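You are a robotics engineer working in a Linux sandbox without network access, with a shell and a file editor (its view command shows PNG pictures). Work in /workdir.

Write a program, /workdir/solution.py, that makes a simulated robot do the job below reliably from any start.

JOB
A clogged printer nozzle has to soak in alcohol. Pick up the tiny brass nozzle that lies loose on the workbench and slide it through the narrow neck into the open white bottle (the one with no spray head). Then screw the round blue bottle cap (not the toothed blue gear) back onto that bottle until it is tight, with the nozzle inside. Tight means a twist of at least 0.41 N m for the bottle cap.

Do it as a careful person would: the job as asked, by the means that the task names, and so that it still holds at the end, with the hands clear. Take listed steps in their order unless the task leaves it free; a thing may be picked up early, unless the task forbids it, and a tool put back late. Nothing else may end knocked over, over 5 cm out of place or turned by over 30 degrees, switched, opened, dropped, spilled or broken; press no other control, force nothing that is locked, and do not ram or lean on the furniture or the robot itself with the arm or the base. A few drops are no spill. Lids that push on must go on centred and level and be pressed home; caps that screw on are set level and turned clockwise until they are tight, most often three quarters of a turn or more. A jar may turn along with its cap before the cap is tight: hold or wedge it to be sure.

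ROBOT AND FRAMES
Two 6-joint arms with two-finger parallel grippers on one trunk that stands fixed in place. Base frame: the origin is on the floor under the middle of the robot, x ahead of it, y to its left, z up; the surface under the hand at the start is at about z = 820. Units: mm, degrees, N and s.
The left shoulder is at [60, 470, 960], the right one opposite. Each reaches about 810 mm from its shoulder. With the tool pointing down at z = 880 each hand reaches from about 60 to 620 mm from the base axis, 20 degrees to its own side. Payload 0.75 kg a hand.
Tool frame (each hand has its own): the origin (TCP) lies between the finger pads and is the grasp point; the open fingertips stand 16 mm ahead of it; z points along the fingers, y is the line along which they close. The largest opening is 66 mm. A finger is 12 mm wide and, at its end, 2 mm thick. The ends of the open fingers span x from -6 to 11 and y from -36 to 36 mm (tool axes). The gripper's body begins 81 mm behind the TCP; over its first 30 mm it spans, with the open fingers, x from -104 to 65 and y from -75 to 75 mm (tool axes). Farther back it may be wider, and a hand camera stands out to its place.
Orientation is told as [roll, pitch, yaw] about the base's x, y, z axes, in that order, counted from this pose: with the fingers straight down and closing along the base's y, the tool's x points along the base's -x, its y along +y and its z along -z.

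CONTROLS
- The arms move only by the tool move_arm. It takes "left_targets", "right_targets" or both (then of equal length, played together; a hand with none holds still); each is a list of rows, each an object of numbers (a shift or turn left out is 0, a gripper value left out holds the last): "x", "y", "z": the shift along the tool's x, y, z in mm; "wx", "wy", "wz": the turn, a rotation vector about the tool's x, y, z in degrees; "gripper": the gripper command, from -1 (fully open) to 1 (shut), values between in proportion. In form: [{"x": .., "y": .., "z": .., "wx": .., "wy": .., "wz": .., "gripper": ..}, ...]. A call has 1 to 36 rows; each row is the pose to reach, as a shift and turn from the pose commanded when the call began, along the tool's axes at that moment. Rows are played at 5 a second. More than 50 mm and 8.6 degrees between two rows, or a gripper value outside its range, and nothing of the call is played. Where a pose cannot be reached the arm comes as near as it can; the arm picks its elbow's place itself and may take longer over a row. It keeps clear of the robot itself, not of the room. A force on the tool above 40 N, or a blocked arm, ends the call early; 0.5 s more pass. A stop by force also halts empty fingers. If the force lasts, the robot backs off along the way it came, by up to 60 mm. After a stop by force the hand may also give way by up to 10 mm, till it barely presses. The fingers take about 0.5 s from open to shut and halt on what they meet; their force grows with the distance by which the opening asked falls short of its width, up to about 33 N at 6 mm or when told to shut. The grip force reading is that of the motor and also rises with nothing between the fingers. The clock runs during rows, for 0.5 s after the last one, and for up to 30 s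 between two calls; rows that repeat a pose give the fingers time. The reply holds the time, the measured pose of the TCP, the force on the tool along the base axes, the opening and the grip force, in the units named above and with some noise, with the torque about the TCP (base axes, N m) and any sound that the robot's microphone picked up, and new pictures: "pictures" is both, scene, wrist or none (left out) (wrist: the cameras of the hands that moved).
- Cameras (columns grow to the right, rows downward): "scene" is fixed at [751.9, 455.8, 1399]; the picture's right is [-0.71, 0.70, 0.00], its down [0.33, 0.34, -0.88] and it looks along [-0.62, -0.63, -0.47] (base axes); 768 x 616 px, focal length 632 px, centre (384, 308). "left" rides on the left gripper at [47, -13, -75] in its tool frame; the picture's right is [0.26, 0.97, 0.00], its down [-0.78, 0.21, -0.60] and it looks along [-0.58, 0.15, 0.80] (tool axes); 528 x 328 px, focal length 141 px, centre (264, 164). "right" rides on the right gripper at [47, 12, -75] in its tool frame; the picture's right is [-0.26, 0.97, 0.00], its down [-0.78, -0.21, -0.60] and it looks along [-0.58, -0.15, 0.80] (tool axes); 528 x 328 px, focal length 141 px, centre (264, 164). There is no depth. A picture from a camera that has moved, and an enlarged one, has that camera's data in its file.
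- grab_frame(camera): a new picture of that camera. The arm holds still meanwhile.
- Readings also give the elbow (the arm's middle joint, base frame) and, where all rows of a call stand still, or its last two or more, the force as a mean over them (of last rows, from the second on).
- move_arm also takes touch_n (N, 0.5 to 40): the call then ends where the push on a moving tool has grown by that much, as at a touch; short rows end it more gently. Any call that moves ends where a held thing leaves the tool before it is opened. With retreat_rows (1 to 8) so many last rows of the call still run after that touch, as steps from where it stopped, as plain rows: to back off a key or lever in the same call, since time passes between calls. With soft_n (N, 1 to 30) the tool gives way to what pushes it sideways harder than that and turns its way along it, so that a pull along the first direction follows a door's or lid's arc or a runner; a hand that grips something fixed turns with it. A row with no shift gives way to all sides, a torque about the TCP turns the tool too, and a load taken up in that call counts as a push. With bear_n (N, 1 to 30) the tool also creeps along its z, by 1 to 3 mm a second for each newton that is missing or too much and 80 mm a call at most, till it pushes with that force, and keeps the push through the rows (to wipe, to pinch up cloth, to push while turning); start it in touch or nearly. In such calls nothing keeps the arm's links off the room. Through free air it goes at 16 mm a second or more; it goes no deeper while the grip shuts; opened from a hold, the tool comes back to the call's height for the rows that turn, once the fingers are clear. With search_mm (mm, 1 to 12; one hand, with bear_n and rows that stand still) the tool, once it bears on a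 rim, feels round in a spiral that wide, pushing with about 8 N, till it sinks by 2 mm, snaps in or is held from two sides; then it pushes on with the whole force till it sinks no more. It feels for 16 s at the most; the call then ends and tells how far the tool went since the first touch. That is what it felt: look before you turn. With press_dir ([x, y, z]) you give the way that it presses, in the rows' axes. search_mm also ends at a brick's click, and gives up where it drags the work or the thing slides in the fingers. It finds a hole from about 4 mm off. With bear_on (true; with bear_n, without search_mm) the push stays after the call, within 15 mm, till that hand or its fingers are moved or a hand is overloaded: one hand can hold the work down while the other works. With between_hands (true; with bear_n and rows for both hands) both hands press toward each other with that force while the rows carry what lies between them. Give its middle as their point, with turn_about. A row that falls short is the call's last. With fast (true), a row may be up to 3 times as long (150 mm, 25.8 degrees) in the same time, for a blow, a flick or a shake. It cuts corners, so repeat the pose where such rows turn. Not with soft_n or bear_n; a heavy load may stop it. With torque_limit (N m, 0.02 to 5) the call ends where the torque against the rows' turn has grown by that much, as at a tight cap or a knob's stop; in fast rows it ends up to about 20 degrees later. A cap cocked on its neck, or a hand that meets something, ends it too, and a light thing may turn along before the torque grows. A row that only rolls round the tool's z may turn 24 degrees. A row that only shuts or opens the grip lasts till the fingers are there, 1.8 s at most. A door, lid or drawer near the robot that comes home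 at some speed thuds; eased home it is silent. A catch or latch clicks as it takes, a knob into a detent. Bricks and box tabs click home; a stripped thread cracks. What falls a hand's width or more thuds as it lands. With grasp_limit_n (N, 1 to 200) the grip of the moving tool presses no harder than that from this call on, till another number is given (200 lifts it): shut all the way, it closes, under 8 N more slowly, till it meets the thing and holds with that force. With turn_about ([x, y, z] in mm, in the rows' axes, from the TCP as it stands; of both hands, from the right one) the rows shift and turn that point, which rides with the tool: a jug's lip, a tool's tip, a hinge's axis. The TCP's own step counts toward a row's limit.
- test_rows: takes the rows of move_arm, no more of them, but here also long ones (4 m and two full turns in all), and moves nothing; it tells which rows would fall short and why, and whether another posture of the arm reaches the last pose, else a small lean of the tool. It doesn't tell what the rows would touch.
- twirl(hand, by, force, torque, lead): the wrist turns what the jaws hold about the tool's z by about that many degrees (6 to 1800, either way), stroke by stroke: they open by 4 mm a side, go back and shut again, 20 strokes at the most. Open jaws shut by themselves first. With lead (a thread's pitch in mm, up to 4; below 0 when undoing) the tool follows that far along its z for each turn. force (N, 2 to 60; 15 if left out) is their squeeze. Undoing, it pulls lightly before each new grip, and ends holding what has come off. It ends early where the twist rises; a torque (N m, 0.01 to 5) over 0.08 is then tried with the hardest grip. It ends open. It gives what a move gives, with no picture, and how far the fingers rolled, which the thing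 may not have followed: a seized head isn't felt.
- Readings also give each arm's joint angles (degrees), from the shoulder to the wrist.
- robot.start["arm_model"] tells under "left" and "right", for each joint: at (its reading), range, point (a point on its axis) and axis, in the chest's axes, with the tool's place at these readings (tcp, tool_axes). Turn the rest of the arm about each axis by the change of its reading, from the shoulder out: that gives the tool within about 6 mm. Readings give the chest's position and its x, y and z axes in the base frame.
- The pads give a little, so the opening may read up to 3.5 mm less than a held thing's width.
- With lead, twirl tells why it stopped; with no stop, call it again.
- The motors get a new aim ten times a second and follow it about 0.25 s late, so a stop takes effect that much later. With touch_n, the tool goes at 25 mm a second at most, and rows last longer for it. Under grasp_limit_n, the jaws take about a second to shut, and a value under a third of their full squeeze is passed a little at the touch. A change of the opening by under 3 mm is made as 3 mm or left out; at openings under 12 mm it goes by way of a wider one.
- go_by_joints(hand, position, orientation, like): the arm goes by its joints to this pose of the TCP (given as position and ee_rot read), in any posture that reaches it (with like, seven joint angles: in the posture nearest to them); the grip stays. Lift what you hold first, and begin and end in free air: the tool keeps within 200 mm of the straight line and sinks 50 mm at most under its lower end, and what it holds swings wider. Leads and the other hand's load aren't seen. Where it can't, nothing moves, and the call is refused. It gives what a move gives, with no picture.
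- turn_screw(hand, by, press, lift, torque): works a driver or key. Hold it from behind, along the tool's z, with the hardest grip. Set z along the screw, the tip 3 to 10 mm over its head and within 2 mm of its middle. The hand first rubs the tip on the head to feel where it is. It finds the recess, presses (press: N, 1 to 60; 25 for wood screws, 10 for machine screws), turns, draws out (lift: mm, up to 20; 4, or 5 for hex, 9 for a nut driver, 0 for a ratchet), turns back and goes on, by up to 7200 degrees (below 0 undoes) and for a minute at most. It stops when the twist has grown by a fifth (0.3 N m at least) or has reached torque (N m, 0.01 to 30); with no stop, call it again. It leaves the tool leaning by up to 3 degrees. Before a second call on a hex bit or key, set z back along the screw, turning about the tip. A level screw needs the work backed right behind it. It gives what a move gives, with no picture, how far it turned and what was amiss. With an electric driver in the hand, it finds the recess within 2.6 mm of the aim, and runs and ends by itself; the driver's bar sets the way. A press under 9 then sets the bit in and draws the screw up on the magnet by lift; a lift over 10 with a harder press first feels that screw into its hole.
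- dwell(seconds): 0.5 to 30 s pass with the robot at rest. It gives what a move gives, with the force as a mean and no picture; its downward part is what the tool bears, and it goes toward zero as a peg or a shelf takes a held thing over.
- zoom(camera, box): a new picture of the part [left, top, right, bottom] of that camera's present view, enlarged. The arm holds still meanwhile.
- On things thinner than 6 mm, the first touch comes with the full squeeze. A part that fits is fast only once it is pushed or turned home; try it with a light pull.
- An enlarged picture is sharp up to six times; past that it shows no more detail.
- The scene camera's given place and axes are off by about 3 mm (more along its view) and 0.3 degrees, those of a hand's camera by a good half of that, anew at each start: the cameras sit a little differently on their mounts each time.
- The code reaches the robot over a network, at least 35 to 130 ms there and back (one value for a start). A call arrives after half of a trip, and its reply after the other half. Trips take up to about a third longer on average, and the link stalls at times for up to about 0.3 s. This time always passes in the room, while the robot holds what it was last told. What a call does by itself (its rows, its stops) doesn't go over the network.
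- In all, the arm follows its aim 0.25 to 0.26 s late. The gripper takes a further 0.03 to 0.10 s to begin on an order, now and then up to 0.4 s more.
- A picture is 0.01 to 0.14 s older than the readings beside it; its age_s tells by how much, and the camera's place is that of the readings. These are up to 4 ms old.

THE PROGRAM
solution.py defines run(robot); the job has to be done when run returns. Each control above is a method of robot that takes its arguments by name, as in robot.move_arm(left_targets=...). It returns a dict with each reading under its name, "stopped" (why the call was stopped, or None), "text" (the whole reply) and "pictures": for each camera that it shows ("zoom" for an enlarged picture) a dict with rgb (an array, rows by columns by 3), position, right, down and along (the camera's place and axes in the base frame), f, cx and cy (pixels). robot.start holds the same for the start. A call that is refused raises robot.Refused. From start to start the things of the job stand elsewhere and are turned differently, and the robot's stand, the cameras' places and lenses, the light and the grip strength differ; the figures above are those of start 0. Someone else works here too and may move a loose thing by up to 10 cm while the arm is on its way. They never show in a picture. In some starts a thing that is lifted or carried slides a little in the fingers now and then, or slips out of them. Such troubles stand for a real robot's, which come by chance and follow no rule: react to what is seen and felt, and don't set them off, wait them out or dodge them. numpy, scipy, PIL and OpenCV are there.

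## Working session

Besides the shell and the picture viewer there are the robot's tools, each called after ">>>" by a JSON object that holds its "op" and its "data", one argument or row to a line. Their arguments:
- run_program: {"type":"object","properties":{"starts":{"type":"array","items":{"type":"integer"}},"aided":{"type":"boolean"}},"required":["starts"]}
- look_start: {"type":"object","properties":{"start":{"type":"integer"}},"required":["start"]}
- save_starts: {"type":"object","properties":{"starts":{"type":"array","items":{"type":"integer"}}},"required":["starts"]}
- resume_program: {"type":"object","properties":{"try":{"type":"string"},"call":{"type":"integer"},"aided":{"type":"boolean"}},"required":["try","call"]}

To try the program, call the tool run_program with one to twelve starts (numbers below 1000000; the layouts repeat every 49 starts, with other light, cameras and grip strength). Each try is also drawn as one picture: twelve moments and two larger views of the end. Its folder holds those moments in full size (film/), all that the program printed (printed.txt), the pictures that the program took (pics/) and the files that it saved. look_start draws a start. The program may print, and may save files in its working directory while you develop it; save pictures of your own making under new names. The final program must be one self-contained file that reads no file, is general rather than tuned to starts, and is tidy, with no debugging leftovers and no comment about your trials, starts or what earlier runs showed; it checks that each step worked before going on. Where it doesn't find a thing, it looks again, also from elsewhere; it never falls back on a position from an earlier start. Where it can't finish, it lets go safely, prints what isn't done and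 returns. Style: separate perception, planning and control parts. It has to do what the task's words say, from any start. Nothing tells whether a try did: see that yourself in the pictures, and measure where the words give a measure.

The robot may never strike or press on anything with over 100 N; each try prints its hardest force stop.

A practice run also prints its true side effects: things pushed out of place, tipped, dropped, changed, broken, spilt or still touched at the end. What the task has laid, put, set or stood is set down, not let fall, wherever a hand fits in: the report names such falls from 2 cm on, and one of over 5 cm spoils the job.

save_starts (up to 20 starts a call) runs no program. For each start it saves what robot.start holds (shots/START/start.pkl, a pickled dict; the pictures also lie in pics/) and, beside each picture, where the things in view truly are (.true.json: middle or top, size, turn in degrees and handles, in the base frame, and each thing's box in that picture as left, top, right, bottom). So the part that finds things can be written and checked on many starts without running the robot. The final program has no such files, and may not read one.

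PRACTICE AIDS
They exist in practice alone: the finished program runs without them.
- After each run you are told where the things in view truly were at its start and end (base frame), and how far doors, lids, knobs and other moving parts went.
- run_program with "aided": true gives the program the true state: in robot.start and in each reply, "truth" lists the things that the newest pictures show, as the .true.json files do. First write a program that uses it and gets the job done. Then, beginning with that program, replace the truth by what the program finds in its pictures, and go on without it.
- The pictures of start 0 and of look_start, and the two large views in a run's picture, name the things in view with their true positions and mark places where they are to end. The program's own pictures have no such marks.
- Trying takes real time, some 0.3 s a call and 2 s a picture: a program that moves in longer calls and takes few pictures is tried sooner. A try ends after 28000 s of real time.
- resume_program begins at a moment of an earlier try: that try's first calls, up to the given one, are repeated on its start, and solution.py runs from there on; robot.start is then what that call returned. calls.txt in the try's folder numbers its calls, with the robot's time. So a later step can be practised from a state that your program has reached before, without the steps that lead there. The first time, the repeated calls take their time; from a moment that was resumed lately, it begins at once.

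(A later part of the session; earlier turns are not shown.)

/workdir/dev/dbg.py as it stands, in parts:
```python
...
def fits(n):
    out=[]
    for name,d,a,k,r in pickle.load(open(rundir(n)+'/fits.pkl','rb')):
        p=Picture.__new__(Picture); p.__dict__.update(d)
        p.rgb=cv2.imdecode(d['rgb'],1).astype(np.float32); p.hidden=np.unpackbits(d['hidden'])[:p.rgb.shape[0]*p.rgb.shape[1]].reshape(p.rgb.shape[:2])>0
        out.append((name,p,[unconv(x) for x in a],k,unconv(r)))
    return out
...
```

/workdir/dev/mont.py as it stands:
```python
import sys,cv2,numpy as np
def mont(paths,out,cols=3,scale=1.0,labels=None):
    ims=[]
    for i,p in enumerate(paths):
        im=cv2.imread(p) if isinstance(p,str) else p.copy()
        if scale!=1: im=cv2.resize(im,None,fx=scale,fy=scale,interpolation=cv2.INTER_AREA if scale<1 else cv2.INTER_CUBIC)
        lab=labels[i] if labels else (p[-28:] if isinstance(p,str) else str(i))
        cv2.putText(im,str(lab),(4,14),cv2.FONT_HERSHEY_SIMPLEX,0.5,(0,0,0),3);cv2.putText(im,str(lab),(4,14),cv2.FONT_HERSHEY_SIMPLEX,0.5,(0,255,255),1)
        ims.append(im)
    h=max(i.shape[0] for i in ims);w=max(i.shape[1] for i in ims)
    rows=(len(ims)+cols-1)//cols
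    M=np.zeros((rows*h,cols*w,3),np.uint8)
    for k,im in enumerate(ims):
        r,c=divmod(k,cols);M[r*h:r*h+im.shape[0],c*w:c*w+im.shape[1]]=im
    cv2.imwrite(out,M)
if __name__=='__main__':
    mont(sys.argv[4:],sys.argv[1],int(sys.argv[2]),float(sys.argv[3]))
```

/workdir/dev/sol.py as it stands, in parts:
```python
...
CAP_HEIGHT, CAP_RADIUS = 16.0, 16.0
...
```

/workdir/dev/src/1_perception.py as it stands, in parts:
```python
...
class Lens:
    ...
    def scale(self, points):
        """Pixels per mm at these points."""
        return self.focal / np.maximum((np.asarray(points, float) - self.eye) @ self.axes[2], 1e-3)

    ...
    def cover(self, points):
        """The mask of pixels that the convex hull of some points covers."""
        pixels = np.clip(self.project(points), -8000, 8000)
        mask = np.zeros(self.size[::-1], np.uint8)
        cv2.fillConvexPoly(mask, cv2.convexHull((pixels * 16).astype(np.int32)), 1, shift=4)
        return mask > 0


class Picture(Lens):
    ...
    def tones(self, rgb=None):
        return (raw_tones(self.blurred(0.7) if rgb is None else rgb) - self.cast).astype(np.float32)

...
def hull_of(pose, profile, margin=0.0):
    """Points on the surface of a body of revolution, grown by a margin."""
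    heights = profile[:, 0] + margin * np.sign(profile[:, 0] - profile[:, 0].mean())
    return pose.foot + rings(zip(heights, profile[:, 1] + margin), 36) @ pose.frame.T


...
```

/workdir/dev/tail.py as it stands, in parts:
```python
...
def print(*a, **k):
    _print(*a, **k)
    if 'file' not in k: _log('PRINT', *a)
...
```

```bash
cd /workdir/dev && sed -n 330,620p src/4_job.py; cat tail.py; cat exp_fault.py; cat dbg.py; cat ed.py
```

```text
            arm.grip(self.opening)
            raise StepFailed(f"the fingers missed the {self.name}")
        arm.move(arm.tool.shifted(25 * UP), pace=8.0, tries=1)
        self.check_hold()

    def check_hold(self, picture=None):
        """Make sure that the thing is still in the hand, and see how it sits."""
        arm = self.arm
        if not self.holding:
            raise StepFailed(f"the {self.name} slipped out of the fingers")
        picture = picture or self.search.cameras.close_up(arm.side, hull_of(arm.tool.holding(self.held), self.profile, 10))
        self.held = self.fit(picture, arm.tool, self.held) or self.held

    @property
    def swung(self):
        """Whether the thing has swung far round in the fingers since it was picked up."""
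        return self.holding and angle_between(self.rotation @ self.held.axis, self.lay.axis) > 12

    def put_down(self):
        """Set the thing down as it lay, on or near its old place."""
        arm, search = self.arm, self.search
        if self.holding:
            rotation = swing(self.rotation @ self.held.axis, self.lay.axis) @ self.rotation
            as_it_lay = Tool.placing(self.held.foot, self.lay.foot, rotation)
            plan = plan_put_down(arm.kinematics, as_it_lay, self.opening, search.bottle, search.clutter())
            goal = chosen(plan, f"there is no room to put the {self.name} down")
            arm.travel(goal.shifted(25 * UP))
            arm.press(goal.shifted(-2 * UP))
            arm.grip(self.opening)
            arm.rest()
        self.held = None


class NozzleHand(PinchingHand):
    name, profile, widths, opening = "nozzle", NOZZLE_PROFILE, (3.0, 11.0), NOZZLE_OPENING
    planner, grasp, fit = map(staticmethod, (plan_nozzle_grasp, nozzle_grasp, fit_held_nozzle))

    def __init__(self, arm, search):
        super().__init__(arm, search, search.see_nozzle)

    def slide_into_bottle(self):
        """Lower the nozzle into the mouth, and let go only once it is seen to hang there."""
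        arm, search = self.arm, self.search
        plan = plan_drop(drop_postures(arm.kinematics, search.bottle), self.held.axis)
        rotation = chosen(plan, "the hand cannot bring the nozzle over the bottle")

        def goal_for(bottle):
            return nozzle_drop(bottle, self.held, rotation)

        stand_off = goal_for(search.bottle).shifted(40 * UP - 40 * level(rotation[:, 2]))
        arm.hover(stand_off)
        search.confirm_bottle()
        arm.descend(stand_off)
        self.check_hold()
        bottle = home_in(arm, search.see_neck, search.bottle, goal_for, (26, 13, 0), 2.0)
        self.check_hold()
        if length(goal_for(bottle).position - arm.tool.position) > 5:
            raise StepFailed("the nozzle does not hang in the mouth")
        self.held, thuds = None, arm.link.thuds
        arm.grip(20)
        arm.move(arm.tool.shifted(30 * UP), pace=10.0, tries=1)
        if arm.link.thuds > thuds:
            raise StepFailed("the nozzle fell beside the bottle")


class CapHand(PinchingHand):
    name, profile, widths, opening = "cap", CAP_PROFILE, (26.0, 34.0), CAP_OPENING
    planner, grasp, fit = map(staticmethod, (plan_cap_grasp, cap_grasp, fit_held_cap))

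    def __init__(self, arm, search):
        super().__init__(arm, search, search.see_cap)
        self.seated, self.turned = False, 0.0
        self.offset, self.bottle_axis = np.zeros(3), UP

    @property
    def bottle(self):
        """The bottle in this arm's own terms, as far as they were learnt when the cap was set on."""
        return Pose(self.search.bottle.foot + self.offset, self.bottle_axis)

    def see_neck(self, bottle, within):
        """See the held cap and the bottle in one picture. Gives the bottle's pose, if enough of it shows."""
        arm = self.arm
        points = np.vstack([hull_of(arm.tool.holding(self.held), CAP_PROFILE, 8.0),
                            hull_of(bottle, BOTTLE_PROFILE[BOTTLE_PROFILE[:, 0] >= 120], within + 2)])
        picture = self.search.cameras.close_up(arm.side, points)
        self.check_hold(picture)
        cap = arm.tool.holding(self.held)
        picture.hide(hull_of(cap, CAP_PROFILE), picture.scale(cap.foot))
        fits = (fit_bottle(picture, bottle, reach, OPEN_BOTTLE) for reach in (within, within + 6))
        return next((fit for fit in fits if fit and fit.quality > 0.62), None)

    def seat(self):
        """Set the cap level on the neck. Where it lands on the rim instead, lift it and allow for the miss."""
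        arm, bottle, allowance = self.arm, self.bottle, np.zeros(3)
        rotation = chosen(plan_seating(arm.kinematics, bottle, self.held), "the hand cannot bring the cap over the neck")

        def goal(gap):
            return cap_over_neck(bottle, self.held, rotation).shifted(gap * bottle.axis + allowance)

        def miss():
            return arm.tool.point(self.held.foot) - bottle.at(BOTTLE_HEIGHT)

        def look(within):
            return required(self.see_neck(bottle, within), "the neck does not show under the cap")

        arm.travel(goal(35))
        bottle = look(25.0)
        arm.move(goal(18), pace=4.0, tolerance=1.5, tries=2)
        for _ in range(10):
            for gap in (10, 5):
                bottle = look(4.0)
                arm.move(goal(gap), pace=3.0, tries=1)
            bottle = self.see_neck(bottle, 4.0) or bottle
            arm.sink(goal(-7), bottle.axis)
            bottle = self.see_neck(bottle, 4.0) or bottle
            if miss() @ bottle.axis < -2.5:
                arm.press(goal(-CAP_SEAT_DEPTH - 5), pace=2.0)
                bottle = self.see_neck(bottle, 4.0) or bottle
            if miss() @ bottle.axis < 2 - CAP_SEAT_DEPTH:
                self.seated, self.turned, self.search.bottle_models = True, 0.0, CAPPED_BOTTLE
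                self.offset, self.bottle_axis = bottle.foot - self.search.bottle.foot, bottle.axis
                return
            allowance = allowance - 0.5 * level(miss())
            arm.press(arm.tool.shifted((16 - miss() @ bottle.axis) * bottle.axis))
        raise StepFailed("the cap did not go onto the neck")

    @property
    def ready_to_turn(self):
        """Whether the cap sits on the wrist's axis, and the wrist has room to turn."""
        return (self.holding and self.arm.roll_angle < 150 and angle_between(self.held.axis, -UP) < 8
                and length(level(self.held.at(CAP_HEIGHT / 2))) < 3.5)

    def release(self):
        """Open the fingers around the cap on the bottle, and lift them off."""
        if self.seated and self.held is not None:
            self.held = None
            self.arm.relax()
            self.arm.grip(CAP_OPENING)
            self.arm.press(self.arm.tool.shifted(30 * UP), pace=6.0)

    def grip_on_neck(self, roll):
        """Take hold of the seated cap from straight above, with the wrist wound to an angle, and bear lightly on it."""
        arm, search = self.arm, self.search
        rotation = aim(arm.kinematics.azimuth(search.bottle.foot), 0, roll)

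        def goal_for(bottle):
            return cap_grasp(Pose(bottle.at(BOTTLE_HEIGHT - CAP_SEAT_DEPTH), bottle.axis), rotation)

        self.release()
        arm.grip(CAP_OPENING)
        arm.travel(goal_for(self.bottle).shifted(40 * UP))
        home_in(arm, search.see_neck, self.bottle, goal_for, (18, 0), 1.2)
        self.held = Pose(CAP_GRIP + CAP_HEIGHT / 2 * UP, -UP)
        arm.grip(0)
        if not self.holding:
            raise StepFailed("the fingers missed the cap on the bottle")
        arm.press(arm.tool.shifted(-4 * UP))

    def tighten(self):
        """Turn the cap clockwise till its twist, beyond the wrist's own friction, is as aimed or the fingers slip."""
        arm, running, twists = self.arm, [0.07], []
        while self.turned < 1500:
            if not self.ready_to_turn:
                self.grip_on_neck(-150)
            angle = 5.0 if twists else 20.0
            stopped = arm.roll(angle, THREAD_PITCH * angle / 360, **({} if twists else {"torque_limit": 0.45}))
            self.turned += angle
            twist = arm.twist - np.median(running)
            if twist < 0.12 and not stopped and len(twists) % 4 == 0:
                running, twists = running + [arm.twist], []
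                continue
            if twist > 0.25 and self.turned < LEAST_TURN:
                break
            twists.append(twist)
            if twist >= AIMED_TWIST or len(twists) > 5 and max(twists[-4:]) < max(twists[:-4]) + 0.02:
                break
        if not LEAST_TURN <= self.turned < 1500:
            self.take_off()
            raise StepFailed("the cap did not run onto the thread")
        if max(twists) < TIGHT_TWIST:
            raise StepFailed("the cap did not get tight")

    def take_off(self):
        """Undo the cap and lift it, so that it can be set on anew."""
        arm, back = self.arm, min(self.turned, 270) + 25
        if arm.roll_angle - back < -155:
            self.grip_on_neck(150)
        arm.roll(-back, -THREAD_PITCH * back / 360)
        arm.press(arm.tool.shifted(25 * UP))
        if self.holding:
            self.seated, self.search.bottle_models = False, OPEN_BOTTLE

    def check_seat(self):
        """See that the cap sits level and down on the neck."""
        if not (self.search.see_neck(self.arm.side, self.bottle, 12.0) or self.search.spot_bottle()):
            raise StepFailed("the cap does not show level and down on the neck")


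class Job:
    """The steps of the job. Each can be begun again from the state that a failed try has left."""

    def __init__(self, robot):
        link = Link(robot)
        left, right = self.arms = Arm(link, "left"), Arm(link, "right")
        self.search = Search(Cameras(link, self.arms))
        self.nozzle_hands = [NozzleHand(arm, self.search) for arm in self.arms]
        self.bottle_hand, self.cap_hand = BottleHand(left, self.search), CapHand(right, self.search)

    def pick_up(self, hands, find):
        """Take a thing with the hand that gets at it best; the bottle is moved aside if it is in the way."""
        thing = find()
        for _ in range(3):
            beside_bottle = length(level(thing.foot - self.search.bottle.foot)) < 140
            if beside_bottle and min(hand.plan(thing)[0] for hand in hands) > CROWDED:
                self.cap_hand.arm.rest()
                self.bottle_hand.make_room(thing)
            hand = min(hands, key=lambda hand: hand.plan(thing)[0])
            for arm in self.arms:
                if arm is not hand.arm:
                    arm.rest()
            if hand.approach(thing):
                hand.pick(thing)
                return hand
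            thing = find(hand.arm.side)
        raise StepFailed(f"the {hands[0].name} is not where it was seen")

    def put_nozzle_in(self):
        self.search.find_bottle()
        hand = next((hand for hand in self.nozzle_hands if hand.holding), None)
        hand = hand or self.pick_up(self.nozzle_hands, self.search.find_nozzle)
        hand.slide_into_bottle()
        hand.arm.rest()
        if self.search.stray_nozzle():
            raise StepFailed("the nozzle is on the bench again")

    def screw_cap_on(self):
        search, bottle_hand, cap_hand = self.search, self.bottle_hand, self.cap_hand
        search.find_bottle()
        if not cap_hand.seated and cap_hand.swung:
            cap_hand.put_down()
        if not cap_hand.seated and not cap_hand.holding:
            self.pick_up([cap_hand], search.find_cap)
        cap_hand.arm.rest()
        plan = plan_capping_place(bottle_hand.arm.kinematics, cap_hand.arm.kinematics, search.bottle, search.clutter())
        place = chosen(plan, "there is no place where both hands can work on the bottle")
        bottle_hand.take()
        bottle_hand.move_to(place)
        bottle_hand.steady()
        if not cap_hand.seated:
            cap_hand.seat()
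        cap_hand.tighten()
        cap_hand.release()
        cap_hand.check_seat()
        cap_hand.arm.rest()

    def put_things_down(self):
        for hand in (*self.nozzle_hands, self.cap_hand):
            hand.put_down()

    def step_back(self):
        """Leave the bottle standing free, and bring both hands up and away."""
        for action in (self.cap_hand.release, self.cap_hand.arm.rest, self.bottle_hand.leave):
            for _ in range(3):
                try:
                    action()
                    break
                except StepFailed as failure:
                    print(f"While stepping back: {failure}.")

    def persist(self, step, missing):
        """Try a step till it works; else say what is not done."""
        for _ in range(ATTEMPTS):
            try:
                step()
                return True
            except StepFailed as failure:
                print(f"Setback: {failure}.")
                self.step_back()
        print(f"Not done: {missing}.")
        return False


def run(robot):
    job = Job(robot)
    done = (job.persist(job.put_nozzle_in, "the nozzle is not in the bottle, and the cap is not on")
            and job.persist(job.screw_cap_on, "the cap is not on tight"))
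    job.persist(job.bottle_hand.put_back, "the bottle is not back in its place")
    job.persist(job.put_things_down, "a hand still holds something")
    if done:
        print("The nozzle is in the bottle, and the cap is on tight.")


# ---------------- development wrapper (not part of the final file) ----------------
import sys as _sys, pickle as _pickle, os as _os, functools as _ft, traceback as _tb, time as _time
np.set_printoptions(precision=1, suppress=True, linewidth=220)
_LOG = open('log.txt', 'w', buffering=1)
_S = dict(n=0, t=0, calls=0, truth={}, fits=[], depth=0)
def _log(*a): print('[%5.1f c%d]' % (_S['t'], _S['calls']), '  ' * _S['depth'], *a, file=_LOG)
def _fmt(x):
    if isinstance(x, Pose): return 'Pose(%s %s q%.2f)' % (x.foot, (x.axis * 57.3), x.quality)
    if isinstance(x, Tool): return 'Tool(%s z%s)' % (x.position, x.rotation[:, 2] * 57.3)
    if isinstance(x, Arm): return x.side
    if isinstance(x, (tuple, list)): return '(' + ', '.join(_fmt(y) for y in x[:4]) + ')'
    if isinstance(x, np.ndarray): return str(x) if x.size <= 6 else ('R[z%s x%s]' % (x[:, 2] * 57.3, x[:, 0] * 57.3) if x.shape == (3, 3) else 'arr')
    if isinstance(x, (float, np.floating)): return '%.2f' % x
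    if isinstance(x, (str, int, bool)) or x is None: return str(x)
    return '.'
class _Robot:
    def __init__(s, r): s._r = r; s.start = r.start; s.Refused = r.Refused
    def __getattr__(s, name):
        def call(**kw):
            r = getattr(s._r, name)(**kw); _S['calls'] += 1; _S['t'] = r.get('t', _S['t'])
            for t in r.get('truth') or []:
                if t['name'] in ('alcohol bottle', 'bottle cap', 'brass nozzle'):
                    now = (t['centre'], t.get('tilt'), t.get('yaw'))
                    if name in ('zoom', 'grab_frame') and _S['truth'].get(t['name']) != now: _S['truth'][t['name']] = now; _log('   TRUE', t['name'], *now)
            for l in r.get('text', '').split('\n'):
                if l.startswith(('heard', 'stopped', 'the right tool', 'the left tool')) or 'short' in l: _log('   TEXT', l[:200])
            return r
        return call
def _wrap(owner, name, enter=False, extra=None):
    f = getattr(owner, name) if not isinstance(owner, dict) else owner[name]
    @_ft.wraps(f)
    def g(*a, **k):
        if enter: _log('>', name, *[_fmt(x) for x in a if _fmt(x) != '.']); _S['depth'] += 1
        try: r = f(*a, **k)
        except StepFailed as e:
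            if enter: _log('!!', name, e)
            raise
        finally:
            if enter: _S['depth'] -= 1
        if extra: extra(a, k, r)
        elif not enter or r is not None: _log('=', name, _fmt(r))
        return r
    if isinstance(owner, dict): owner[name] = g
    else: setattr(owner, name, g)
def _keep(name):
    def extra(a, k, r):
        p = a[0]; _S['n'] += 1
        d = dict(p.__dict__); d['rgb'] = cv2.imencode('.png', p.rgb.astype(np.uint8))[1]; d['hidden'] = np.packbits(p.hidden)
        conv = lambda x: ('Pose', x.foot, x.axis, x.quality) if isinstance(x, Pose) else ('Tool', x.position, x.rotation) if isinstance(x, Tool) else 'OPEN_BOTTLE' if x is OPEN_BOTTLE else 'CAPPED_BOTTLE' if x is CAPPED_BOTTLE else x
        _S['fits'].append((name, d, [conv(x) for x in a[1:]], k, conv(r)))
        _log('=', name, '#%d' % (_S['n'] - 1), 'scene' if p.size[0] > 600 else 'hand', _fmt(r),
             *(['moved', r.at(r.axis[2] > 0.7 and name == 'fit_bottle' and 170 or 8) - a[1].at(name == 'fit_bottle' and 170 or 8)] if isinstance(r, Pose) and isinstance(a[1], Pose) else []))
    return extra
for _n in ('fit_bottle', 'fit_cap', 'fit_nozzle', 'camera_offset', 'fit_held_nozzle', 'fit_held_cap'): _wrap(globals(), _n, extra=_keep(_n))
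NozzleHand.fit = staticmethod(fit_held_nozzle); CapHand.fit = staticmethod(fit_held_cap)
for _n in ('plan_nozzle_grasp', 'plan_cap_grasp', 'plan_seating', 'plan_capping_place', 'plan_place_aside', 'plan_put_down'): _wrap(globals(), _n)
for _c, _ns in ((Job, 'pick_up put_nozzle_in screw_cap_on step_back'), (BottleHand, 'take grip carry set_down leave make_room put_back'),
                (PinchingHand, 'approach pick put_down'), (NozzleHand, 'slide_into_bottle'), (CapHand, 'seat release grip_on_neck tighten take_off check_seat'),
                (Search, 'find_bottle confirm_bottle find_cap find_nozzle')):
    for _n in _ns.split(): _wrap(_c, _n, enter=True)
_wrap(PinchingHand, 'plan')
def _clut(a, k, r):
    im = np.full((800, 500), 255, np.uint8)
    for q in r: cv2.rectangle(im, (int(q[0] - 153), int(397 - q[1])), (int(q[0] - 147), int(403 - q[1])), 0, -1)
    cv2.circle(im, (int(a[2].foot[0] - 150), int(400 - a[2].foot[1])), 33, 128, 2); cv2.imwrite('clutter%d.png' % _S['calls'], im)
_wrap(globals(), 'cluttered_points', extra=_clut)
def _moved(a, k, r):
    sh, ro = a[0].tool.step_to(a[1]); _log('  move', a[0].side[0], 'to', a[1].position, 'err', a[0].tool.position - a[1].position, 'rot %.1f' % length(ro), 'w', a[0].width, 'q', a[0].joints.round())
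_wrap(Arm, 'move', extra=_moved)
_wrap(Arm, 'grip', extra=lambda a, k, r: _log('  grip', a[0].side[0], a[1], '->', r, 'force', a[0].reading('grip_force')))
_wrap(Arm, 'press', extra=_moved)
_see = CapHand.see_neck
def _see2(self, *a):
    b = _see(self, *a); c = self.arm.tool.holding(self.held)
    if b is None: _log('  CAP-NECK hidden'); return b
    _log('  CAP-NECK', (c.foot - b.at(178)) @ b.frame, 'tilt', turn_of(swing(b.axis, c.axis))[:2]); return b
CapHand.see_neck = _see2
_wrap(BottleHand, 'slid', extra=lambda a, k, r: _log('  slid', r, _fmt(a[0].held)))
_wrap(Arm, 'roll', extra=lambda a, k, r: _log('  roll', a[1], 'at %.0f' % a[0].roll_angle, 'twist %.2f' % a[0].twist, _fmt(a[0].tool), 'w', a[0].width, 'LM', a[0].link.readings['left_moment'][2], r or ''))
_run = run
_print = print
def print(*a, **k):
    _print(*a, **k)
    if 'file' not in k: _log('PRINT', *a)
def run(robot):
    t0 = _time.process_time(); _S['aided'] = 'truth' in robot.start
    try: _run(_Robot(robot))
    except Exception: _log(_tb.format_exc()); print(_tb.format_exc()[-600:])
    _pickle.dump(_S['fits'], open('fits.pkl', 'wb')); _log('cpu', _time.process_time() - t0)

# ---- fault injection: the hand lets go of what it holds, or a first sighting is shifted ----
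def _let_go(arm):
    _log('INJECT let go', arm.side, _fmt(arm.tool)); arm.grip(arm.width + 14); arm.grip(0)
def _once(owner, name, when, action, skip=0):
    f = getattr(owner, name); st = dict(skip=skip, done=False)
    def g(self, *a, **k):
        r = f(self, *a, **k)
        if not st['done'] and when(self):
            st['skip'] -= 1
            if st['skip'] < 0: st['done'] = True; r = action(self, r)
        return r
    setattr(owner, name, g)
def _inject(kind):
    if kind == 'nozzle_low': _once(PinchingHand, 'pick', lambda h: h.name == 'nozzle', lambda h, r: _let_go(h.arm))
    if kind == 'nozzle_high': _once(Arm, 'rise', lambda a: 3 < a.width < 11, lambda a, r: _let_go(a))
    if kind == 'nozzle_over': _once(Arm, 'hover', lambda a: 3 < a.width < 11, lambda a, r: _let_go(a))
    if kind == 'cap_low': _once(PinchingHand, 'pick', lambda h: h.name == 'cap', lambda h, r: _let_go(h.arm))
    if kind == 'cap_high': _once(Arm, 'rise', lambda a: 26 < a.width < 34 and a.reading('grip_force') > 10, lambda a, r: _let_go(a))
    if kind == 'cap_rest': _once(Arm, 'rest', lambda a: 26 < a.width < 34 and a.reading('grip_force') > 10, lambda a, r: _let_go(a))
    if kind == 'cap_over': _once(Arm, 'travel', lambda a: 26 < a.width < 34 and a.reading('grip_force') > 10, lambda a, r: _let_go(a), 1)
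_run1 = run
def run(robot):
    key = int(abs(robot.start['left_position'][0] * 10) + abs(robot.start['right_position'][2] * 10))
    kinds = KINDS[key % len(KINDS)]; print('inject', kinds)
    for kind in kinds.split('+'): _inject(kind)
    _run1(robot)
import sys; sys.path.insert(0,'/workdir/dev')
import numpy as np, cv2, pickle, json, glob
import sol
from sol import *
from mont import mont
np.set_printoptions(precision=2,suppress=True,linewidth=200)
def start(i):
    s=pickle.load(open(f'/workdir/shots/{i}/start.pkl','rb')); T={}
    for c in ['scene','left','right']:
        for t in json.load(open(f'/workdir/shots/{i}/pics/000_{c}.true.json'))['things']: T.setdefault(t['name'],t)
    return s,T
def loadpic(path):
    p=json.load(open(path[:-4]+'.json')); p['rgb']=cv2.imread(path)[:,:,::-1].copy(); return p
def rundir(n):
    n=str(n)
    if '_' in n: a,b=n.split('_'); return '/workdir/runs/%03d_start%s'%(int(a),b)
    return glob.glob('/workdir/runs/%03d_*'%int(n))[0]
def unconv(x):
    if isinstance(x,tuple) and x and x[0]=='Pose': return Pose(*x[1:])
    if isinstance(x,tuple) and x and x[0]=='Tool': return Tool(*x[1:])
    if isinstance(x,str) and x=='capped_bottle_edges': return CAPPED_BOTTLE
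    if isinstance(x,str) and x=='bottle_edges': return OPEN_BOTTLE
    if isinstance(x,str) and hasattr(sol,x): return getattr(sol,x)
    return x
def fits(n):
    out=[]
    for name,d,a,k,r in pickle.load(open(rundir(n)+'/fits.pkl','rb')):
        p=Picture.__new__(Picture); p.__dict__.update(d)
        p.rgb=cv2.imdecode(d['rgb'],1).astype(np.float32); p.hidden=np.unpackbits(d['hidden'])[:p.rgb.shape[0]*p.rgb.shape[1]].reshape(p.rgb.shape[:2])>0
        out.append((name,p,[unconv(x) for x in a],k,unconv(r)))
    return out
def overlay(pic, items, size=520, box=None, whole=False, dots=True):
    allp=[]
    for m,pose in items:
        points,normals,kinds=placed_edges(pic.eye,m,pose); sh=pic.shows(pic.project(points),3)
        allp.append((points[sh],normals[sh],kinds[sh],pic.project(points[sh])))
    P=np.vstack([a[3] for a in allp]) if allp else np.zeros((0,2))
    if box is None:
        if len(P)==0 or whole: P=np.array([[0,0],pic.size-1.]); f=0.5
        else: f=0.62
        lo,hi=P.min(0),P.max(0); c=(lo+hi)/2; h=max((hi-lo).max()*f,12)
    else: c,h=np.array(box[:2]),box[2]
    k=size/(2*h)
    M=np.array([[k,0,size/2-k*c[0]],[0,k,size/2-k*c[1]]])
    rgb=pic.rgb.copy(); edge=pic.hidden^ndimage.binary_erosion(pic.hidden,border_value=1); rgb[edge]=(255,0,255)
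    im=cv2.warpAffine(np.ascontiguousarray(rgb[:,:,::-1]).astype(np.uint8),M,(size,size),flags=cv2.INTER_CUBIC)
    for (m,pose),(points,normals,kinds,pixels) in zip(items,allp):
        if len(points)==0 or not dots: continue
        fin=max(2.0,0.6*float(pic.scale(pose.foot)))
        f,w=measure_edges(pic,pixels,across_picture(pic,points,normals)[0],kinds,fin)
        for p,a,b in zip(pixels,f,w):
            u=M@np.r_[p,1]
            col=(0,255,0) if b>0.3 and abs(a)<0.55*fin else ((0,200,255) if b>0.3 else (0,0,255))
            cv2.circle(im,(int(u[0]*8),int(u[1]*8)),10,col,-1,cv2.LINE_AA,3)
    return im
def nz_edges(eye):
    p=np.vstack(NOZZLE_PARTS); return edges_of(p,p*[1,1,0],BRASS_EDGE)
def items(f):
    name,p,a,k,r=f
    if name=='camera_offset': return []
    if name=='fit_bottle': return [(a[2][0] if isinstance(a[2],tuple) else a[2],r if r is not None else a[0])]
    if name=='fit_cap': return [(cap_edges,r if r is not None else a[0])]
    if name=='fit_nozzle': return [(nz_edges,r if r is not None else a[0])]
    if name.startswith('fit_held_'): return [(nz_edges if 'nozzle' in name else held_cap_edges,a[0].holding(r if r is not None else a[1]))]
    if name=='cap_depth': return [(held_cap_edges,Pose(a[0].at(178-(r if r is not None else 12)),a[0].axis))]
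    return []
def show(F,idx,size=420,cols=3,whole=False,out='/workdir/dev/m1.png',dots=True):
    ims=[overlay(F[i][1],items(F[i]),size,whole=whole or F[i][4] is None,dots=dots) for i in idx]
    mont(ims,out,cols,labels=['%d %s %s'%(i,F[i][0],'NONE' if F[i][4] is None else '') for i in idx])
if __name__=='__main__':
    o=sys.argv[4] if len(sys.argv)>4 else ''
    show(fits(sys.argv[1]),[int(x) for x in sys.argv[2].split(',')],int(sys.argv[3]) if len(sys.argv)>3 else 420,whole='w' in o,dots='n' not in o)
def sub(p, old, new, cnt=1):
    s=open(p).read(); assert old in s, (p, old[:60]); open(p,'w').write(s.replace(old,new,cnt))
def cut(p, a, b, new=''):
    s=open(p).read(); i=s.index(a); j=s.index(b,i) if b else len(s); open(p,'w').write(s[:i]+new+s[j:])
H,P,L,C,J=['/workdir/dev/src/%s.py'%n for n in ('0_head','1_perception','2_planning','3_control','4_job')]
```

```bash
cd /workdir/dev && cat refit.py && cat > capstat.py <<'EOF'
from dbg import *
import os
rows=[]
for d in sorted(glob.glob('/workdir/runs/02[5-9]_*')+glob.glob('/workdir/runs/03[01]_*')):
    n=os.path.basename(d); key='%d_%s'%(int(n[:3]),n.split('start')[1])
    try: F=fits(key)
    except Exception as e: continue
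    for i,(name,p,a,k,r) in enumerate(F):
        if name!='fit_cap' or r is None: continue
        t=p.tones()
        disc=lambda rad: p.cover(hull_of(r,np.array([(CAP_HEIGHT,rad)])))&~p.hidden
        top=disc(13.5); rim=disc(15.6)&~disc(14.0); 
        s=t[...,2]
        rows.append((key,i,p.size[0]>600,float(p.scale(r.foot)),r.quality,np.percentile(s[top],90)-np.percentile(s[top],10),np.percentile(s[rim],60)-np.median(s[top]) if rim.any() else 0,np.median(s[top])))
pickle.dump(rows,open('capstat.pkl','wb'))
print(len(rows))
for r in rows:
    if r[0] in('31_63','31_67','30_63','30_67') or r[5]>0.15 or r[6]>0.08: print('%s %d %s scale %.1f q %.2f spread %.2f rim %.2f shade %.2f'%r)
A=np.array([r[2:] for r in rows if r[0][:2] not in('30','31')],float)
print(np.percentile(A,[0,1,50,99,100],axis=0))
EOF
python capstat.py
```

```text
import sys, time
from dbg import *
names=sys.argv[1].split(',')
runs=[d for d in sorted(glob.glob('/workdir/runs/*')) if int(d.split('/')[-1][:3])>=int(sys.argv[2])]
stats={}
for d in runs:
    tag='%d_%s'%(int(d.split('/')[-1][:3]),d.split('start')[-1])
    try: F=fits(tag)
    except Exception as e: continue
    for i,(name,p,a,k,r) in enumerate(F):
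        if name not in names: continue
        t0=time.time(); n=getattr(sol,name)(p,*a,**k); dt=time.time()-t0
        s=stats.setdefault(name,[]); 
        if (n is None)!=(r is None): print(tag,i,name,'old',r and round(r.quality,2),'new',n and round(n.quality,2))
        elif n is not None:
            h=170 if name=='fit_bottle' else 11
            dd=length(n.at(h)-r.at(h)); an=angle_between(n.axis,r.axis)
            s.append((dd,an,r.quality,n.quality,dt))
            if dd>1.0 or an>6: print(tag,i,name,'moved %.1f ang %.1f q %.2f->%.2f'%(dd,an,r.quality,n.quality),'scene' if p.size[0]>600 else 'hand')
for n,s in stats.items():
    s=np.array(s); print(n,len(s),'median',np.median(s,0),'min',s.min(0),'max',s.max(0))
406
25_16 25 False scale 5.0 q 0.74 spread 0.08 rim 0.09 shade -1.12
25_16 28 False scale 5.1 q 0.82 spread 0.17 rim 0.01 shade -1.26
25_20 26 False scale 5.2 q 0.97 spread 0.19 rim 0.07 shade -0.92
25_20 27 False scale 5.1 q 0.97 spread 0.18 rim 0.05 shade -0.90
25_20 28 False scale 5.1 q 0.95 spread 0.19 rim 0.06 shade -0.90
25_22 35 False scale 5.2 q 0.92 spread 0.35 rim 0.15 shade -0.97
25_22 36 False scale 5.2 q 0.96 spread 0.21 rim 0.15 shade -1.27
25_22 37 False scale 5.1 q 0.91 spread 0.21 rim 0.10 shade -1.24
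25_22 38 False scale 5.1 q 0.93 spread 0.18 rim 0.07 shade -1.21
25_23 43 False scale 5.1 q 0.81 spread 0.17 rim 0.07 shade -0.70
25_23 44 False scale 5.1 q 0.76 spread 0.16 rim 0.11 shade -0.91
25_23 46 False scale 5.1 q 0.89 spread 0.17 rim 0.08 shade -0.95
25_23 47 False scale 5.1 q 0.94 spread 0.18 rim 0.08 shade -0.90
25_23 48 False scale 5.1 q 0.91 spread 0.19 rim 0.08 shade -0.96
25_24 44 False scale 5.2 q 0.95 spread 0.18 rim 0.03 shade -1.05
25_24 45 False scale 5.1 q 0.96 spread 0.16 rim 0.03 shade -1.03
25_26 29 False scale 5.1 q 0.95 spread 0.14 rim 0.10 shade -1.10
25_26 30 False scale 5.1 q 0.97 spread 0.13 rim 0.10 shade -1.12
25_26 31 False scale 5.2 q 0.97 spread 0.15 rim 0.11 shade -1.15
26_27 25 False scale 5.2 q 0.97 spread 0.14 rim 0.10 shade -0.84
26_27 26 False scale 5.2 q 0.96 spread 0.16 rim 0.08 shade -0.98
26_27 27 False scale 5.2 q 0.98 spread 0.17 rim 0.06 shade -0.89
26_27 28 False scale 5.1 q 0.97 spread 0.17 rim 0.06 shade -0.93
26_28 49 False scale 5.1 q 0.93 spread 0.17 rim -0.00 shade -0.94
26_29 43 False scale 5.2 q 0.97 spread 0.16 rim 0.09 shade -1.04
26_29 44 False scale 5.2 q 0.97 spread 0.17 rim 0.07 shade -1.06
26_29 45 False scale 5.1 q 0.93 spread 0.17 rim 0.05 shade -1.13
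26_29 46 False scale 5.1 q 0.98 spread 0.18 rim 0.04 shade -1.13
26_30 25 False scale 5.2 q 0.98 spread 0.17 rim 0.10 shade -0.93
26_30 26 False scale 5.2 q 0.96 spread 0.20 rim 0.08 shade -0.99
26_30 27 False scale 5.1 q 0.98 spread 0.20 rim 0.06 shade -1.04
26_30 28 False scale 5.1 q 0.97 spread 0.21 rim 0.06 shade -1.05
26_30 29 False scale 5.1 q 0.96 spread 0.20 rim 0.06 shade -1.08
26_30 30 False scale 5.1 q 0.95 spread 0.19 rim 0.06 shade -1.12
26_31 40 False scale 5.2 q 0.96 spread 0.18 rim 0.06 shade -0.95
26_31 41 False scale 5.1 q 0.96 spread 0.18 rim 0.03 shade -0.93
26_32 52 False scale 5.2 q 0.97 spread 0.16 rim 0.08 shade -0.83
26_32 53 False scale 5.2 q 0.97 spread 0.21 rim 0.12 shade -1.03
26_32 54 False scale 5.1 q 0.92 spread 0.22 rim 0.07 shade -0.95
26_32 55 False scale 5.1 q 0.96 spread 0.23 rim 0.07 shade -0.98
26_32 56 False scale 5.1 q 0.97 spread 0.22 rim 0.08 shade -0.95
26_33 28 False scale 4.9 q 0.92 spread 0.14 rim 0.08 shade -1.23
26_33 29 False scale 5.0 q 0.91 spread 0.18 rim 0.08 shade -1.37
26_34 41 False scale 5.2 q 0.98 spread 0.17 rim 0.10 shade -0.97
26_34 42 False scale 5.2 q 0.98 spread 0.19 rim 0.12 shade -0.99
26_34 43 False scale 5.1 q 0.98 spread 0.19 rim 0.10 shade -0.97
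27_49 29 False scale 5.3 q 0.84 spread 0.19 rim 0.12 shade -1.06
27_49 30 False scale 5.2 q 0.92 spread 0.18 rim 0.09 shade -1.06
27_49 31 False scale 5.1 q 0.98 spread 0.20 rim 0.08 shade -0.97
27_49 32 False scale 5.1 q 0.97 spread 0.19 rim 0.07 shade -0.95
27_49 33 False scale 5.1 q 0.97 spread 0.19 rim 0.06 shade -1.00
27_50 24 False scale 5.1 q 0.92 spread 0.07 rim 0.09 shade -0.82
27_50 25 False scale 5.2 q 0.98 spread 0.24 rim 0.13 shade -1.09
27_50 26 False scale 5.2 q 0.93 spread 0.28 rim 0.17 shade -1.11
27_50 27 False scale 5.1 q 0.92 spread 0.24 rim 0.16 shade -1.04
27_51 23 False scale 5.1 q 0.95 spread 0.14 rim 0.09 shade -0.99
27_51 24 False scale 5.2 q 0.97 spread 0.14 rim 0.11 shade -1.19
27_51 25 False scale 5.1 q 0.97 spread 0.17 rim 0.13 shade -1.21
27_51 26 False scale 5.1 q 0.93 spread 0.17 rim 0.10 shade -1.34
27_51 27 False scale 5.1 q 0.96 spread 0.18 rim 0.11 shade -1.25
27_52 40 False scale 5.1 q 0.93 spread 0.15 rim 0.10 shade -0.83
27_52 41 False scale 5.1 q 0.99 spread 0.19 rim 0.10 shade -1.04
27_52 42 False scale 5.1 q 0.99 spread 0.19 rim 0.12 shade -1.07
27_52 43 False scale 5.1 q 0.91 spread 0.18 rim 0.07 shade -1.06
27_52 44 False scale 5.1 q 0.96 spread 0.19 rim 0.08 shade -1.10
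27_53 26 False scale 5.2 q 0.97 spread 0.16 rim 0.10 shade -0.96
27_53 27 False scale 5.2 q 1.00 spread 0.19 rim 0.08 shade -0.95
27_53 28 False scale 5.1 q 0.93 spread 0.19 rim 0.07 shade -0.95
27_54 24 False scale 5.1 q 0.79 spread 0.10 rim 0.08 shade -1.01
27_54 26 False scale 5.1 q 0.77 spread 0.16 rim 0.08 shade -0.96
27_55 27 False scale 5.2 q 0.97 spread 0.16 rim 0.04 shade -1.13
27_55 28 False scale 5.2 q 0.93 spread 0.18 rim 0.03 shade -1.00
27_56 41 False scale 5.2 q 0.91 spread 0.23 rim 0.07 shade -0.77
27_56 42 False scale 5.3 q 0.90 spread 0.26 rim -0.01 shade -0.91
27_56 43 False scale 5.2 q 0.88 spread 0.33 rim -0.03 shade -1.01
27_56 44 False scale 5.2 q 0.96 spread 0.37 rim -0.05 shade -0.92
27_57 39 False scale 5.0 q 0.88 spread 0.16 rim 0.07 shade -1.23
27_57 40 False scale 5.1 q 0.89 spread 0.24 rim 0.11 shade -1.22
27_57 41 False scale 5.2 q 0.93 spread 0.16 rim 0.11 shade -1.30
27_58 28 False scale 5.2 q 0.98 spread 0.13 rim 0.09 shade -0.78
27_58 29 False scale 5.2 q 0.97 spread 0.22 rim 0.10 shade -0.91
27_58 30 False scale 5.1 q 0.93 spread 0.25 rim 0.17 shade -1.04
27_58 31 False scale 5.1 q 0.97 spread 0.23 rim 0.16 shade -1.12
28_23 45 False scale 5.2 q 0.81 spread 0.18 rim 0.08 shade -0.70
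28_23 46 False scale 5.1 q 0.76 spread 0.15 rim 0.10 shade -0.96
28_23 47 False scale 5.1 q 0.74 spread 0.12 rim 0.10 shade -0.97
28_23 49 False scale 5.1 q 0.97 spread 0.18 rim 0.08 shade -0.89
28_58 28 False scale 5.1 q 0.91 spread 0.13 rim 0.09 shade -0.78
28_58 29 False scale 5.2 q 0.96 spread 0.22 rim 0.10 shade -0.88
28_58 30 False scale 5.2 q 0.94 spread 0.25 rim 0.18 shade -0.97
28_58 31 False scale 5.2 q 0.96 spread 0.23 rim 0.14 shade -0.92
28_58 32 False scale 5.1 q 0.97 spread 0.24 rim 0.15 shade -1.07
28_58 33 False scale 5.1 q 0.95 spread 0.22 rim 0.15 shade -1.05
28_58 34 False scale 5.1 q 0.97 spread 0.23 rim 0.15 shade -1.04
28_58 35 False scale 5.1 q 0.93 spread 0.22 rim 0.15 shade -0.97
29_0 27 False scale 5.2 q 0.88 spread 0.23 rim 0.12 shade -0.84
29_0 28 False scale 5.2 q 0.96 spread 0.20 rim 0.08 shade -0.88
29_0 29 False scale 5.1 q 0.95 spread 0.20 rim 0.06 shade -0.87
29_23 41 False scale 5.1 q 0.80 spread 0.16 rim 0.07 shade -0.76
29_23 42 False scale 5.1 q 0.74 spread 0.11 rim 0.09 shade -0.83
29_23 44 False scale 5.1 q 0.96 spread 0.16 rim 0.07 shade -0.83
29_23 45 False scale 5.1 q 0.91 spread 0.19 rim 0.09 shade -0.92
29_23 46 False scale 5.1 q 0.94 spread 0.20 rim 0.09 shade -0.93
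29_23 47 False scale 5.1 q 0.92 spread 0.19 rim 0.09 shade -0.94
29_23 48 False scale 5.1 q 0.98 spread 0.19 rim 0.09 shade -0.89
29_27 24 False scale 5.2 q 0.96 spread 0.14 rim 0.10 shade -0.84
29_27 25 False scale 5.1 q 0.97 spread 0.17 rim 0.08 shade -0.89
29_27 26 False scale 5.1 q 0.96 spread 0.17 rim 0.07 shade -0.92
29_27 27 False scale 5.1 q 0.94 spread 0.17 rim 0.06 shade -0.88
29_58 25 False scale 5.2 q 0.99 spread 0.15 rim 0.09 shade -0.81
29_58 26 False scale 5.2 q 0.97 spread 0.22 rim 0.09 shade -0.86
29_58 27 False scale 5.1 q 0.98 spread 0.25 rim 0.18 shade -1.06
29_58 28 False scale 5.1 q 0.93 spread 0.23 rim 0.15 shade -0.99
30_60 115 False scale 5.3 q 0.88 spread 0.22 rim 0.11 shade -1.21
30_60 116 False scale 5.2 q 0.95 spread 0.30 rim 0.07 shade -1.42
30_60 117 False scale 5.1 q 0.93 spread 0.30 rim 0.09 shade -1.30
30_60 118 False scale 5.1 q 0.96 spread 0.28 rim 0.11 shade -1.32
30_61 90 False scale 5.2 q 0.96 spread 0.16 rim 0.06 shade -1.03
30_61 91 False scale 5.1 q 0.95 spread 0.16 rim 0.05 shade -1.04
30_62 44 False scale 5.2 q 0.96 spread 0.15 rim 0.09 shade -1.00
30_62 45 False scale 5.2 q 0.96 spread 0.19 rim 0.09 shade -1.01
30_62 46 False scale 5.1 q 0.95 spread 0.19 rim 0.06 shade -1.04
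30_62 47 False scale 5.1 q 0.97 spread 0.19 rim 0.08 shade -1.01
30_62 92 False scale 5.2 q 0.96 spread 0.21 rim 0.13 shade -1.14
30_62 93 False scale 5.2 q 0.97 spread 0.23 rim 0.15 shade -1.17
30_62 94 False scale 5.1 q 0.93 spread 0.19 rim 0.15 shade -1.22
30_62 95 False scale 5.1 q 0.92 spread 0.21 rim 0.16 shade -1.20
30_62 96 False scale 5.1 q 0.95 spread 0.19 rim 0.15 shade -1.27
31_59 43 False scale 2.5 q 1.00 spread 0.13 rim 0.10 shade -0.92
31_59 44 False scale 2.5 q 1.00 spread 0.13 rim 0.10 shade -0.89
31_59 45 False scale 5.2 q 0.95 spread 0.13 rim 0.09 shade -0.89
31_63 52 True scale 6.3 q 0.91 spread 0.03 rim 0.02 shade -0.68
31_63 54 False scale 2.6 q 1.00 spread 0.08 rim 0.02 shade -0.59
31_63 55 False scale 2.6 q 1.00 spread 0.09 rim 0.02 shade -0.55
31_63 56 False scale 5.2 q 0.96 spread 0.13 rim 0.05 shade -0.67
31_63 57 False scale 5.2 q 0.95 spread 0.14 rim 0.04 shade -0.85
31_63 58 False scale 5.1 q 0.93 spread 0.12 rim 0.04 shade -0.74
31_63 59 False scale 5.1 q 0.97 spread 0.12 rim 0.04 shade -0.85
31_63 80 False scale 2.8 q 0.98 spread 0.40 rim 0.46 shade -0.95
31_63 83 False scale 2.6 q 0.91 spread 0.57 rim 0.64 shade -1.34
31_63 84 False scale 2.6 q 0.91 spread 0.56 rim 0.64 shade -1.25
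31_63 85 False scale 5.2 q 0.94 spread 0.55 rim 0.68 shade -1.50
31_63 91 False scale 2.8 q 1.00 spread 0.40 rim 0.45 shade -1.03
31_63 94 False scale 2.5 q 0.63 spread 0.64 rim 0.35 shade -1.10
31_63 95 False scale 2.6 q 0.89 spread 0.67 rim 0.52 shade -1.09
31_63 96 False scale 5.2 q 0.96 spread 0.51 rim 0.75 shade -1.51
31_63 102 False scale 2.8 q 0.96 spread 0.40 rim 0.45 shade -0.91
31_63 105 False scale 2.6 q 0.64 spread 0.53 rim 0.40 shade -1.07
31_63 106 False scale 2.6 q 0.64 spread 0.50 rim 0.41 shade -1.06
31_63 107 False scale 5.0 q 0.78 spread 0.76 rim -0.09 shade -1.24
31_63 108 False scale 5.7 q 0.62 spread 0.73 rim 0.51 shade -1.56
31_63 109 False scale 5.1 q 0.63 spread 0.83 rim 0.54 shade -1.57
31_63 110 False scale 5.1 q 0.61 spread 0.85 rim 0.57 shade -1.63
31_63 114 False scale 2.8 q 1.00 spread 0.41 rim 0.46 shade -0.99
31_63 117 False scale 2.6 q 0.99 spread 0.74 rim 0.57 shade -1.05
31_63 118 False scale 2.6 q 1.00 spread 0.74 rim 0.58 shade -1.10
31_63 119 False scale 5.2 q 0.94 spread 0.85 rim 0.74 shade -1.37
31_63 120 False scale 5.2 q 0.93 spread 0.97 rim 0.81 shade -1.40
31_63 121 False scale 5.1 q 0.96 spread 1.02 rim 0.96 shade -1.67
31_63 122 False scale 5.1 q 0.93 spread 1.03 rim 1.00 shade -1.76
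31_64 61 False scale 5.1 q 0.97 spread 0.19 rim 0.12 shade -1.17
31_64 62 False scale 5.1 q 0.94 spread 0.21 rim 0.09 shade -1.22
31_64 63 False scale 5.2 q 0.96 spread 0.20 rim 0.06 shade -1.15
31_64 64 False scale 5.1 q 0.95 spread 0.20 rim 0.07 shade -1.19
31_64 84 False scale 2.7 q 0.99 spread 0.12 rim 0.08 shade -0.93
31_64 85 False scale 5.2 q 0.99 spread 0.22 rim 0.13 shade -1.04
31_64 86 False scale 5.2 q 0.96 spread 0.33 rim 0.09 shade -1.12
31_64 87 False scale 5.1 q 0.93 spread 0.34 rim 0.20 shade -1.36
31_64 88 False scale 5.1 q 0.91 spread 0.32 rim 0.16 shade -1.38
31_65 48 False scale 5.2 q 0.81 spread 0.16 rim 0.09 shade -0.97
31_66 40 False scale 5.2 q 0.92 spread 0.19 rim 0.08 shade -0.92
31_66 41 False scale 5.2 q 0.95 spread 0.22 rim 0.13 shade -1.03
31_66 42 False scale 5.1 q 0.95 spread 0.20 rim 0.10 shade -0.99
31_67 59 True scale 4.4 q 0.75 spread 0.02 rim 0.02 shade -0.79
31_67 62 False scale 2.7 q 0.85 spread 0.04 rim 0.03 shade -0.86
31_67 63 False scale 2.7 q 0.88 spread 0.04 rim 0.03 shade -0.81
31_67 64 False scale 5.1 q 0.95 spread 0.16 rim 0.10 shade -0.99
31_67 65 False scale 5.2 q 0.97 spread 0.13 rim 0.07 shade -1.07
31_67 66 False scale 5.2 q 0.98 spread 0.19 rim 0.08 shade -1.10
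31_67 67 False scale 5.1 q 0.96 spread 0.18 rim 0.05 shade -1.16
31_67 86 True scale 4.1 q 0.81 spread 0.28 rim 0.87 shade -1.70
31_67 88 False scale 2.7 q 0.86 spread 0.47 rim 0.60 shade -1.41
31_67 89 False scale 2.7 q 0.86 spread 0.47 rim 0.61 shade -1.44
31_67 91 False scale 3.2 q 0.84 spread 0.55 rim 0.65 shade -1.59
31_67 95 True scale 4.1 q 0.82 spread 0.29 rim 0.87 shade -1.70
31_67 97 False scale 2.6 q 0.89 spread 0.67 rim 0.46 shade -1.11
31_67 98 False scale 2.6 q 0.84 spread 0.68 rim 0.47 shade -1.25
31_67 99 False scale 5.2 q 0.92 spread 0.45 rim 0.60 shade -1.61
31_67 103 True scale 4.1 q 0.82 spread 0.28 rim 0.87 shade -1.70
31_67 105 False scale 2.8 q 0.91 spread 0.52 rim 0.60 shade -1.48
31_67 106 False scale 2.8 q 0.90 spread 0.51 rim 0.59 shade -1.41
31_67 107 False scale 5.1 q 0.98 spread 0.78 rim 0.78 shade -1.78
31_67 111 True scale 4.1 q 0.83 spread 0.29 rim 0.87 shade -1.70
31_67 114 False scale 3.3 q 0.62 spread 0.75 rim -0.08 shade -1.05
[[ 0.    2.2   0.67  0.01 -0.05 -1.49]
 [ 0.    2.23  0.71  0.02 -0.03 -1.35]
 [ 0.    5.12  0.95  0.11  0.06 -0.88]
 [ 1.    6.03  1.    0.3   0.17 -0.5 ]
 [ 1.    6.53  1.    0.37  0.18 -0.46]]
```

```bash
cd /workdir && grep -n "put_down\|PRINT\|INJECT\|TEXT\|TRUE bottle cap" runs/031_start63/log.txt | tail -50 | cut -c1-200; grep -n "TEXT\|INJECT\|PRINT" runs/031_start67/log.txt | cut -c1-220 | head -20
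```

```text
528:[470.4 c407]  PRINT Setback: the neck does not show under the cap.
538:[486.3 c417]           TRUE bottle cap [337.0, -384.0, 1110.0] 175 -104.0
547:[501.4 c426]         TRUE bottle cap [337.0, -385.0, 1108.0] 175 -104.0
549:[501.4 c426]    > put_down
550:[501.4 c429]      = plan_put_down (inf, Tool([ 176.7 -487.5  843.8] z[ -4.5 -33.5 -46.3]))
551:[501.4 c429]      !! put_down there is no room to put the cap down
553:[501.4 c429]  PRINT Setback: there is no room to put the cap down.
557:[501.4 c429]  PRINT Not done: the cap is not on tight.
566:[512.3 c437]         TRUE bottle cap [337.0, -385.0, 1107.0] 175 -104.0
578:[521.4 c446]           TRUE bottle cap [337.0, -384.0, 1107.0] 176 -104.0
583:[528.4 c451]         TRUE bottle cap [337.0, -385.0, 1107.0] 176 -104.0
588:[530.5 c453]         TRUE bottle cap [337.0, -384.0, 1107.0] 176 -104.0
614:[556.4 c470]  > put_down
615:[556.4 c470]  > put_down
616:[556.4 c470]  > put_down
617:[556.4 c471]       TRUE bottle cap [337.0, -384.0, 1106.0] 176 -104.0
618:[556.4 c473]    = plan_put_down (inf, Tool([ 176.7 -487.5  843.8] z[ -4.5 -33.5 -46.3]))
619:[556.4 c473]    !! put_down there is no room to put the cap down
620:[556.4 c473]  PRINT Setback: there is no room to put the cap down.
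624:[556.4 c473]  > put_down
625:[556.4 c473]  > put_down
626:[556.4 c473]  > put_down
627:[556.4 c476]    = plan_put_down (inf, Tool([ 176.7 -487.5  843.8] z[ -4.5 -33.5 -46.3]))
628:[556.4 c476]    !! put_down there is no room to put the cap down
629:[556.4 c476]  PRINT Setback: there is no room to put the cap down.
633:[556.4 c476]  > put_down
634:[556.4 c476]  > put_down
635:[556.4 c476]  > put_down
636:[556.4 c479]    = plan_put_down (inf, Tool([ 176.7 -487.5  843.8] z[ -4.5 -33.5 -46.3]))
637:[556.4 c479]    !! put_down there is no room to put the cap down
638:[556.4 c479]  PRINT Setback: there is no room to put the cap down.
642:[556.4 c479]  > put_down
643:[556.4 c479]  > put_down
644:[556.4 c479]  > put_down
645:[556.4 c482]    = plan_put_down (inf, Tool([ 176.7 -487.5  843.8] z[ -4.5 -33.5 -46.3]))
646:[556.4 c482]    !! put_down there is no room to put the cap down
647:[556.4 c482]  PRINT Setback: there is no room to put the cap down.
651:[556.4 c482]  > put_down
652:[556.4 c482]  > put_down
653:[556.4 c482]  > put_down
654:[556.4 c485]    = plan_put_down (inf, Tool([ 176.7 -487.5  843.8] z[ -4.5 -33.5 -46.3]))
655:[556.4 c485]    !! put_down there is no room to put the cap down
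656:[556.4 c485]  PRINT Setback: there is no room to put the cap down.
660:[556.4 c485]  > put_down
661:[556.4 c485]  > put_down
662:[556.4 c485]  > put_down
663:[556.4 c488]    = plan_put_down (inf, Tool([ 176.7 -487.5  843.8] z[ -4.5 -33.5 -46.3]))
664:[556.4 c488]    !! put_down there is no room to put the cap down
665:[556.4 c488]  PRINT Setback: there is no room to put the cap down.
669:[556.4 c488]  PRINT Not done: a hand still holds something.
1:[  0.0 c0]  PRINT inject nozzle_over+cap_rest
40:[ 35.2 c27]      INJECT let go left Tool([ 349.7   82.4 1057.5] z[  6.6  -7.6 -56.4])
41:[ 36.7 c28]         TEXT heard: thud
51:[ 40.3 c31]  PRINT Setback: the nozzle slipped out of the fingers.
142:[139.4 c109]           TEXT stopped in row 1 (left hand): the force on the tool passed its limit at 54 N (the readings are from after the stop); the commanded pose is now the measured one
148:[140.6 c110]  PRINT Setback: the fingers missed the nozzle.
249:[248.8 c196]    INJECT let go right Tool([ 335.9 -380.7 1124.1] z[  4.5   1.7 -57.1])
250:[250.9 c197]       TEXT heard: thud
317:[312.0 c246]  PRINT Setback: the cap slipped out of the fingers.
359:[353.0 c276]  PRINT Setback: what the right hand was heading for is not where it was.
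391:[374.7 c296]  PRINT Setback: what the right hand was heading for is not where it was.
423:[395.5 c315]  PRINT Setback: what the right hand was heading for is not where it was.
491:[416.4 c333]  PRINT e 1363, in see_bottle
```

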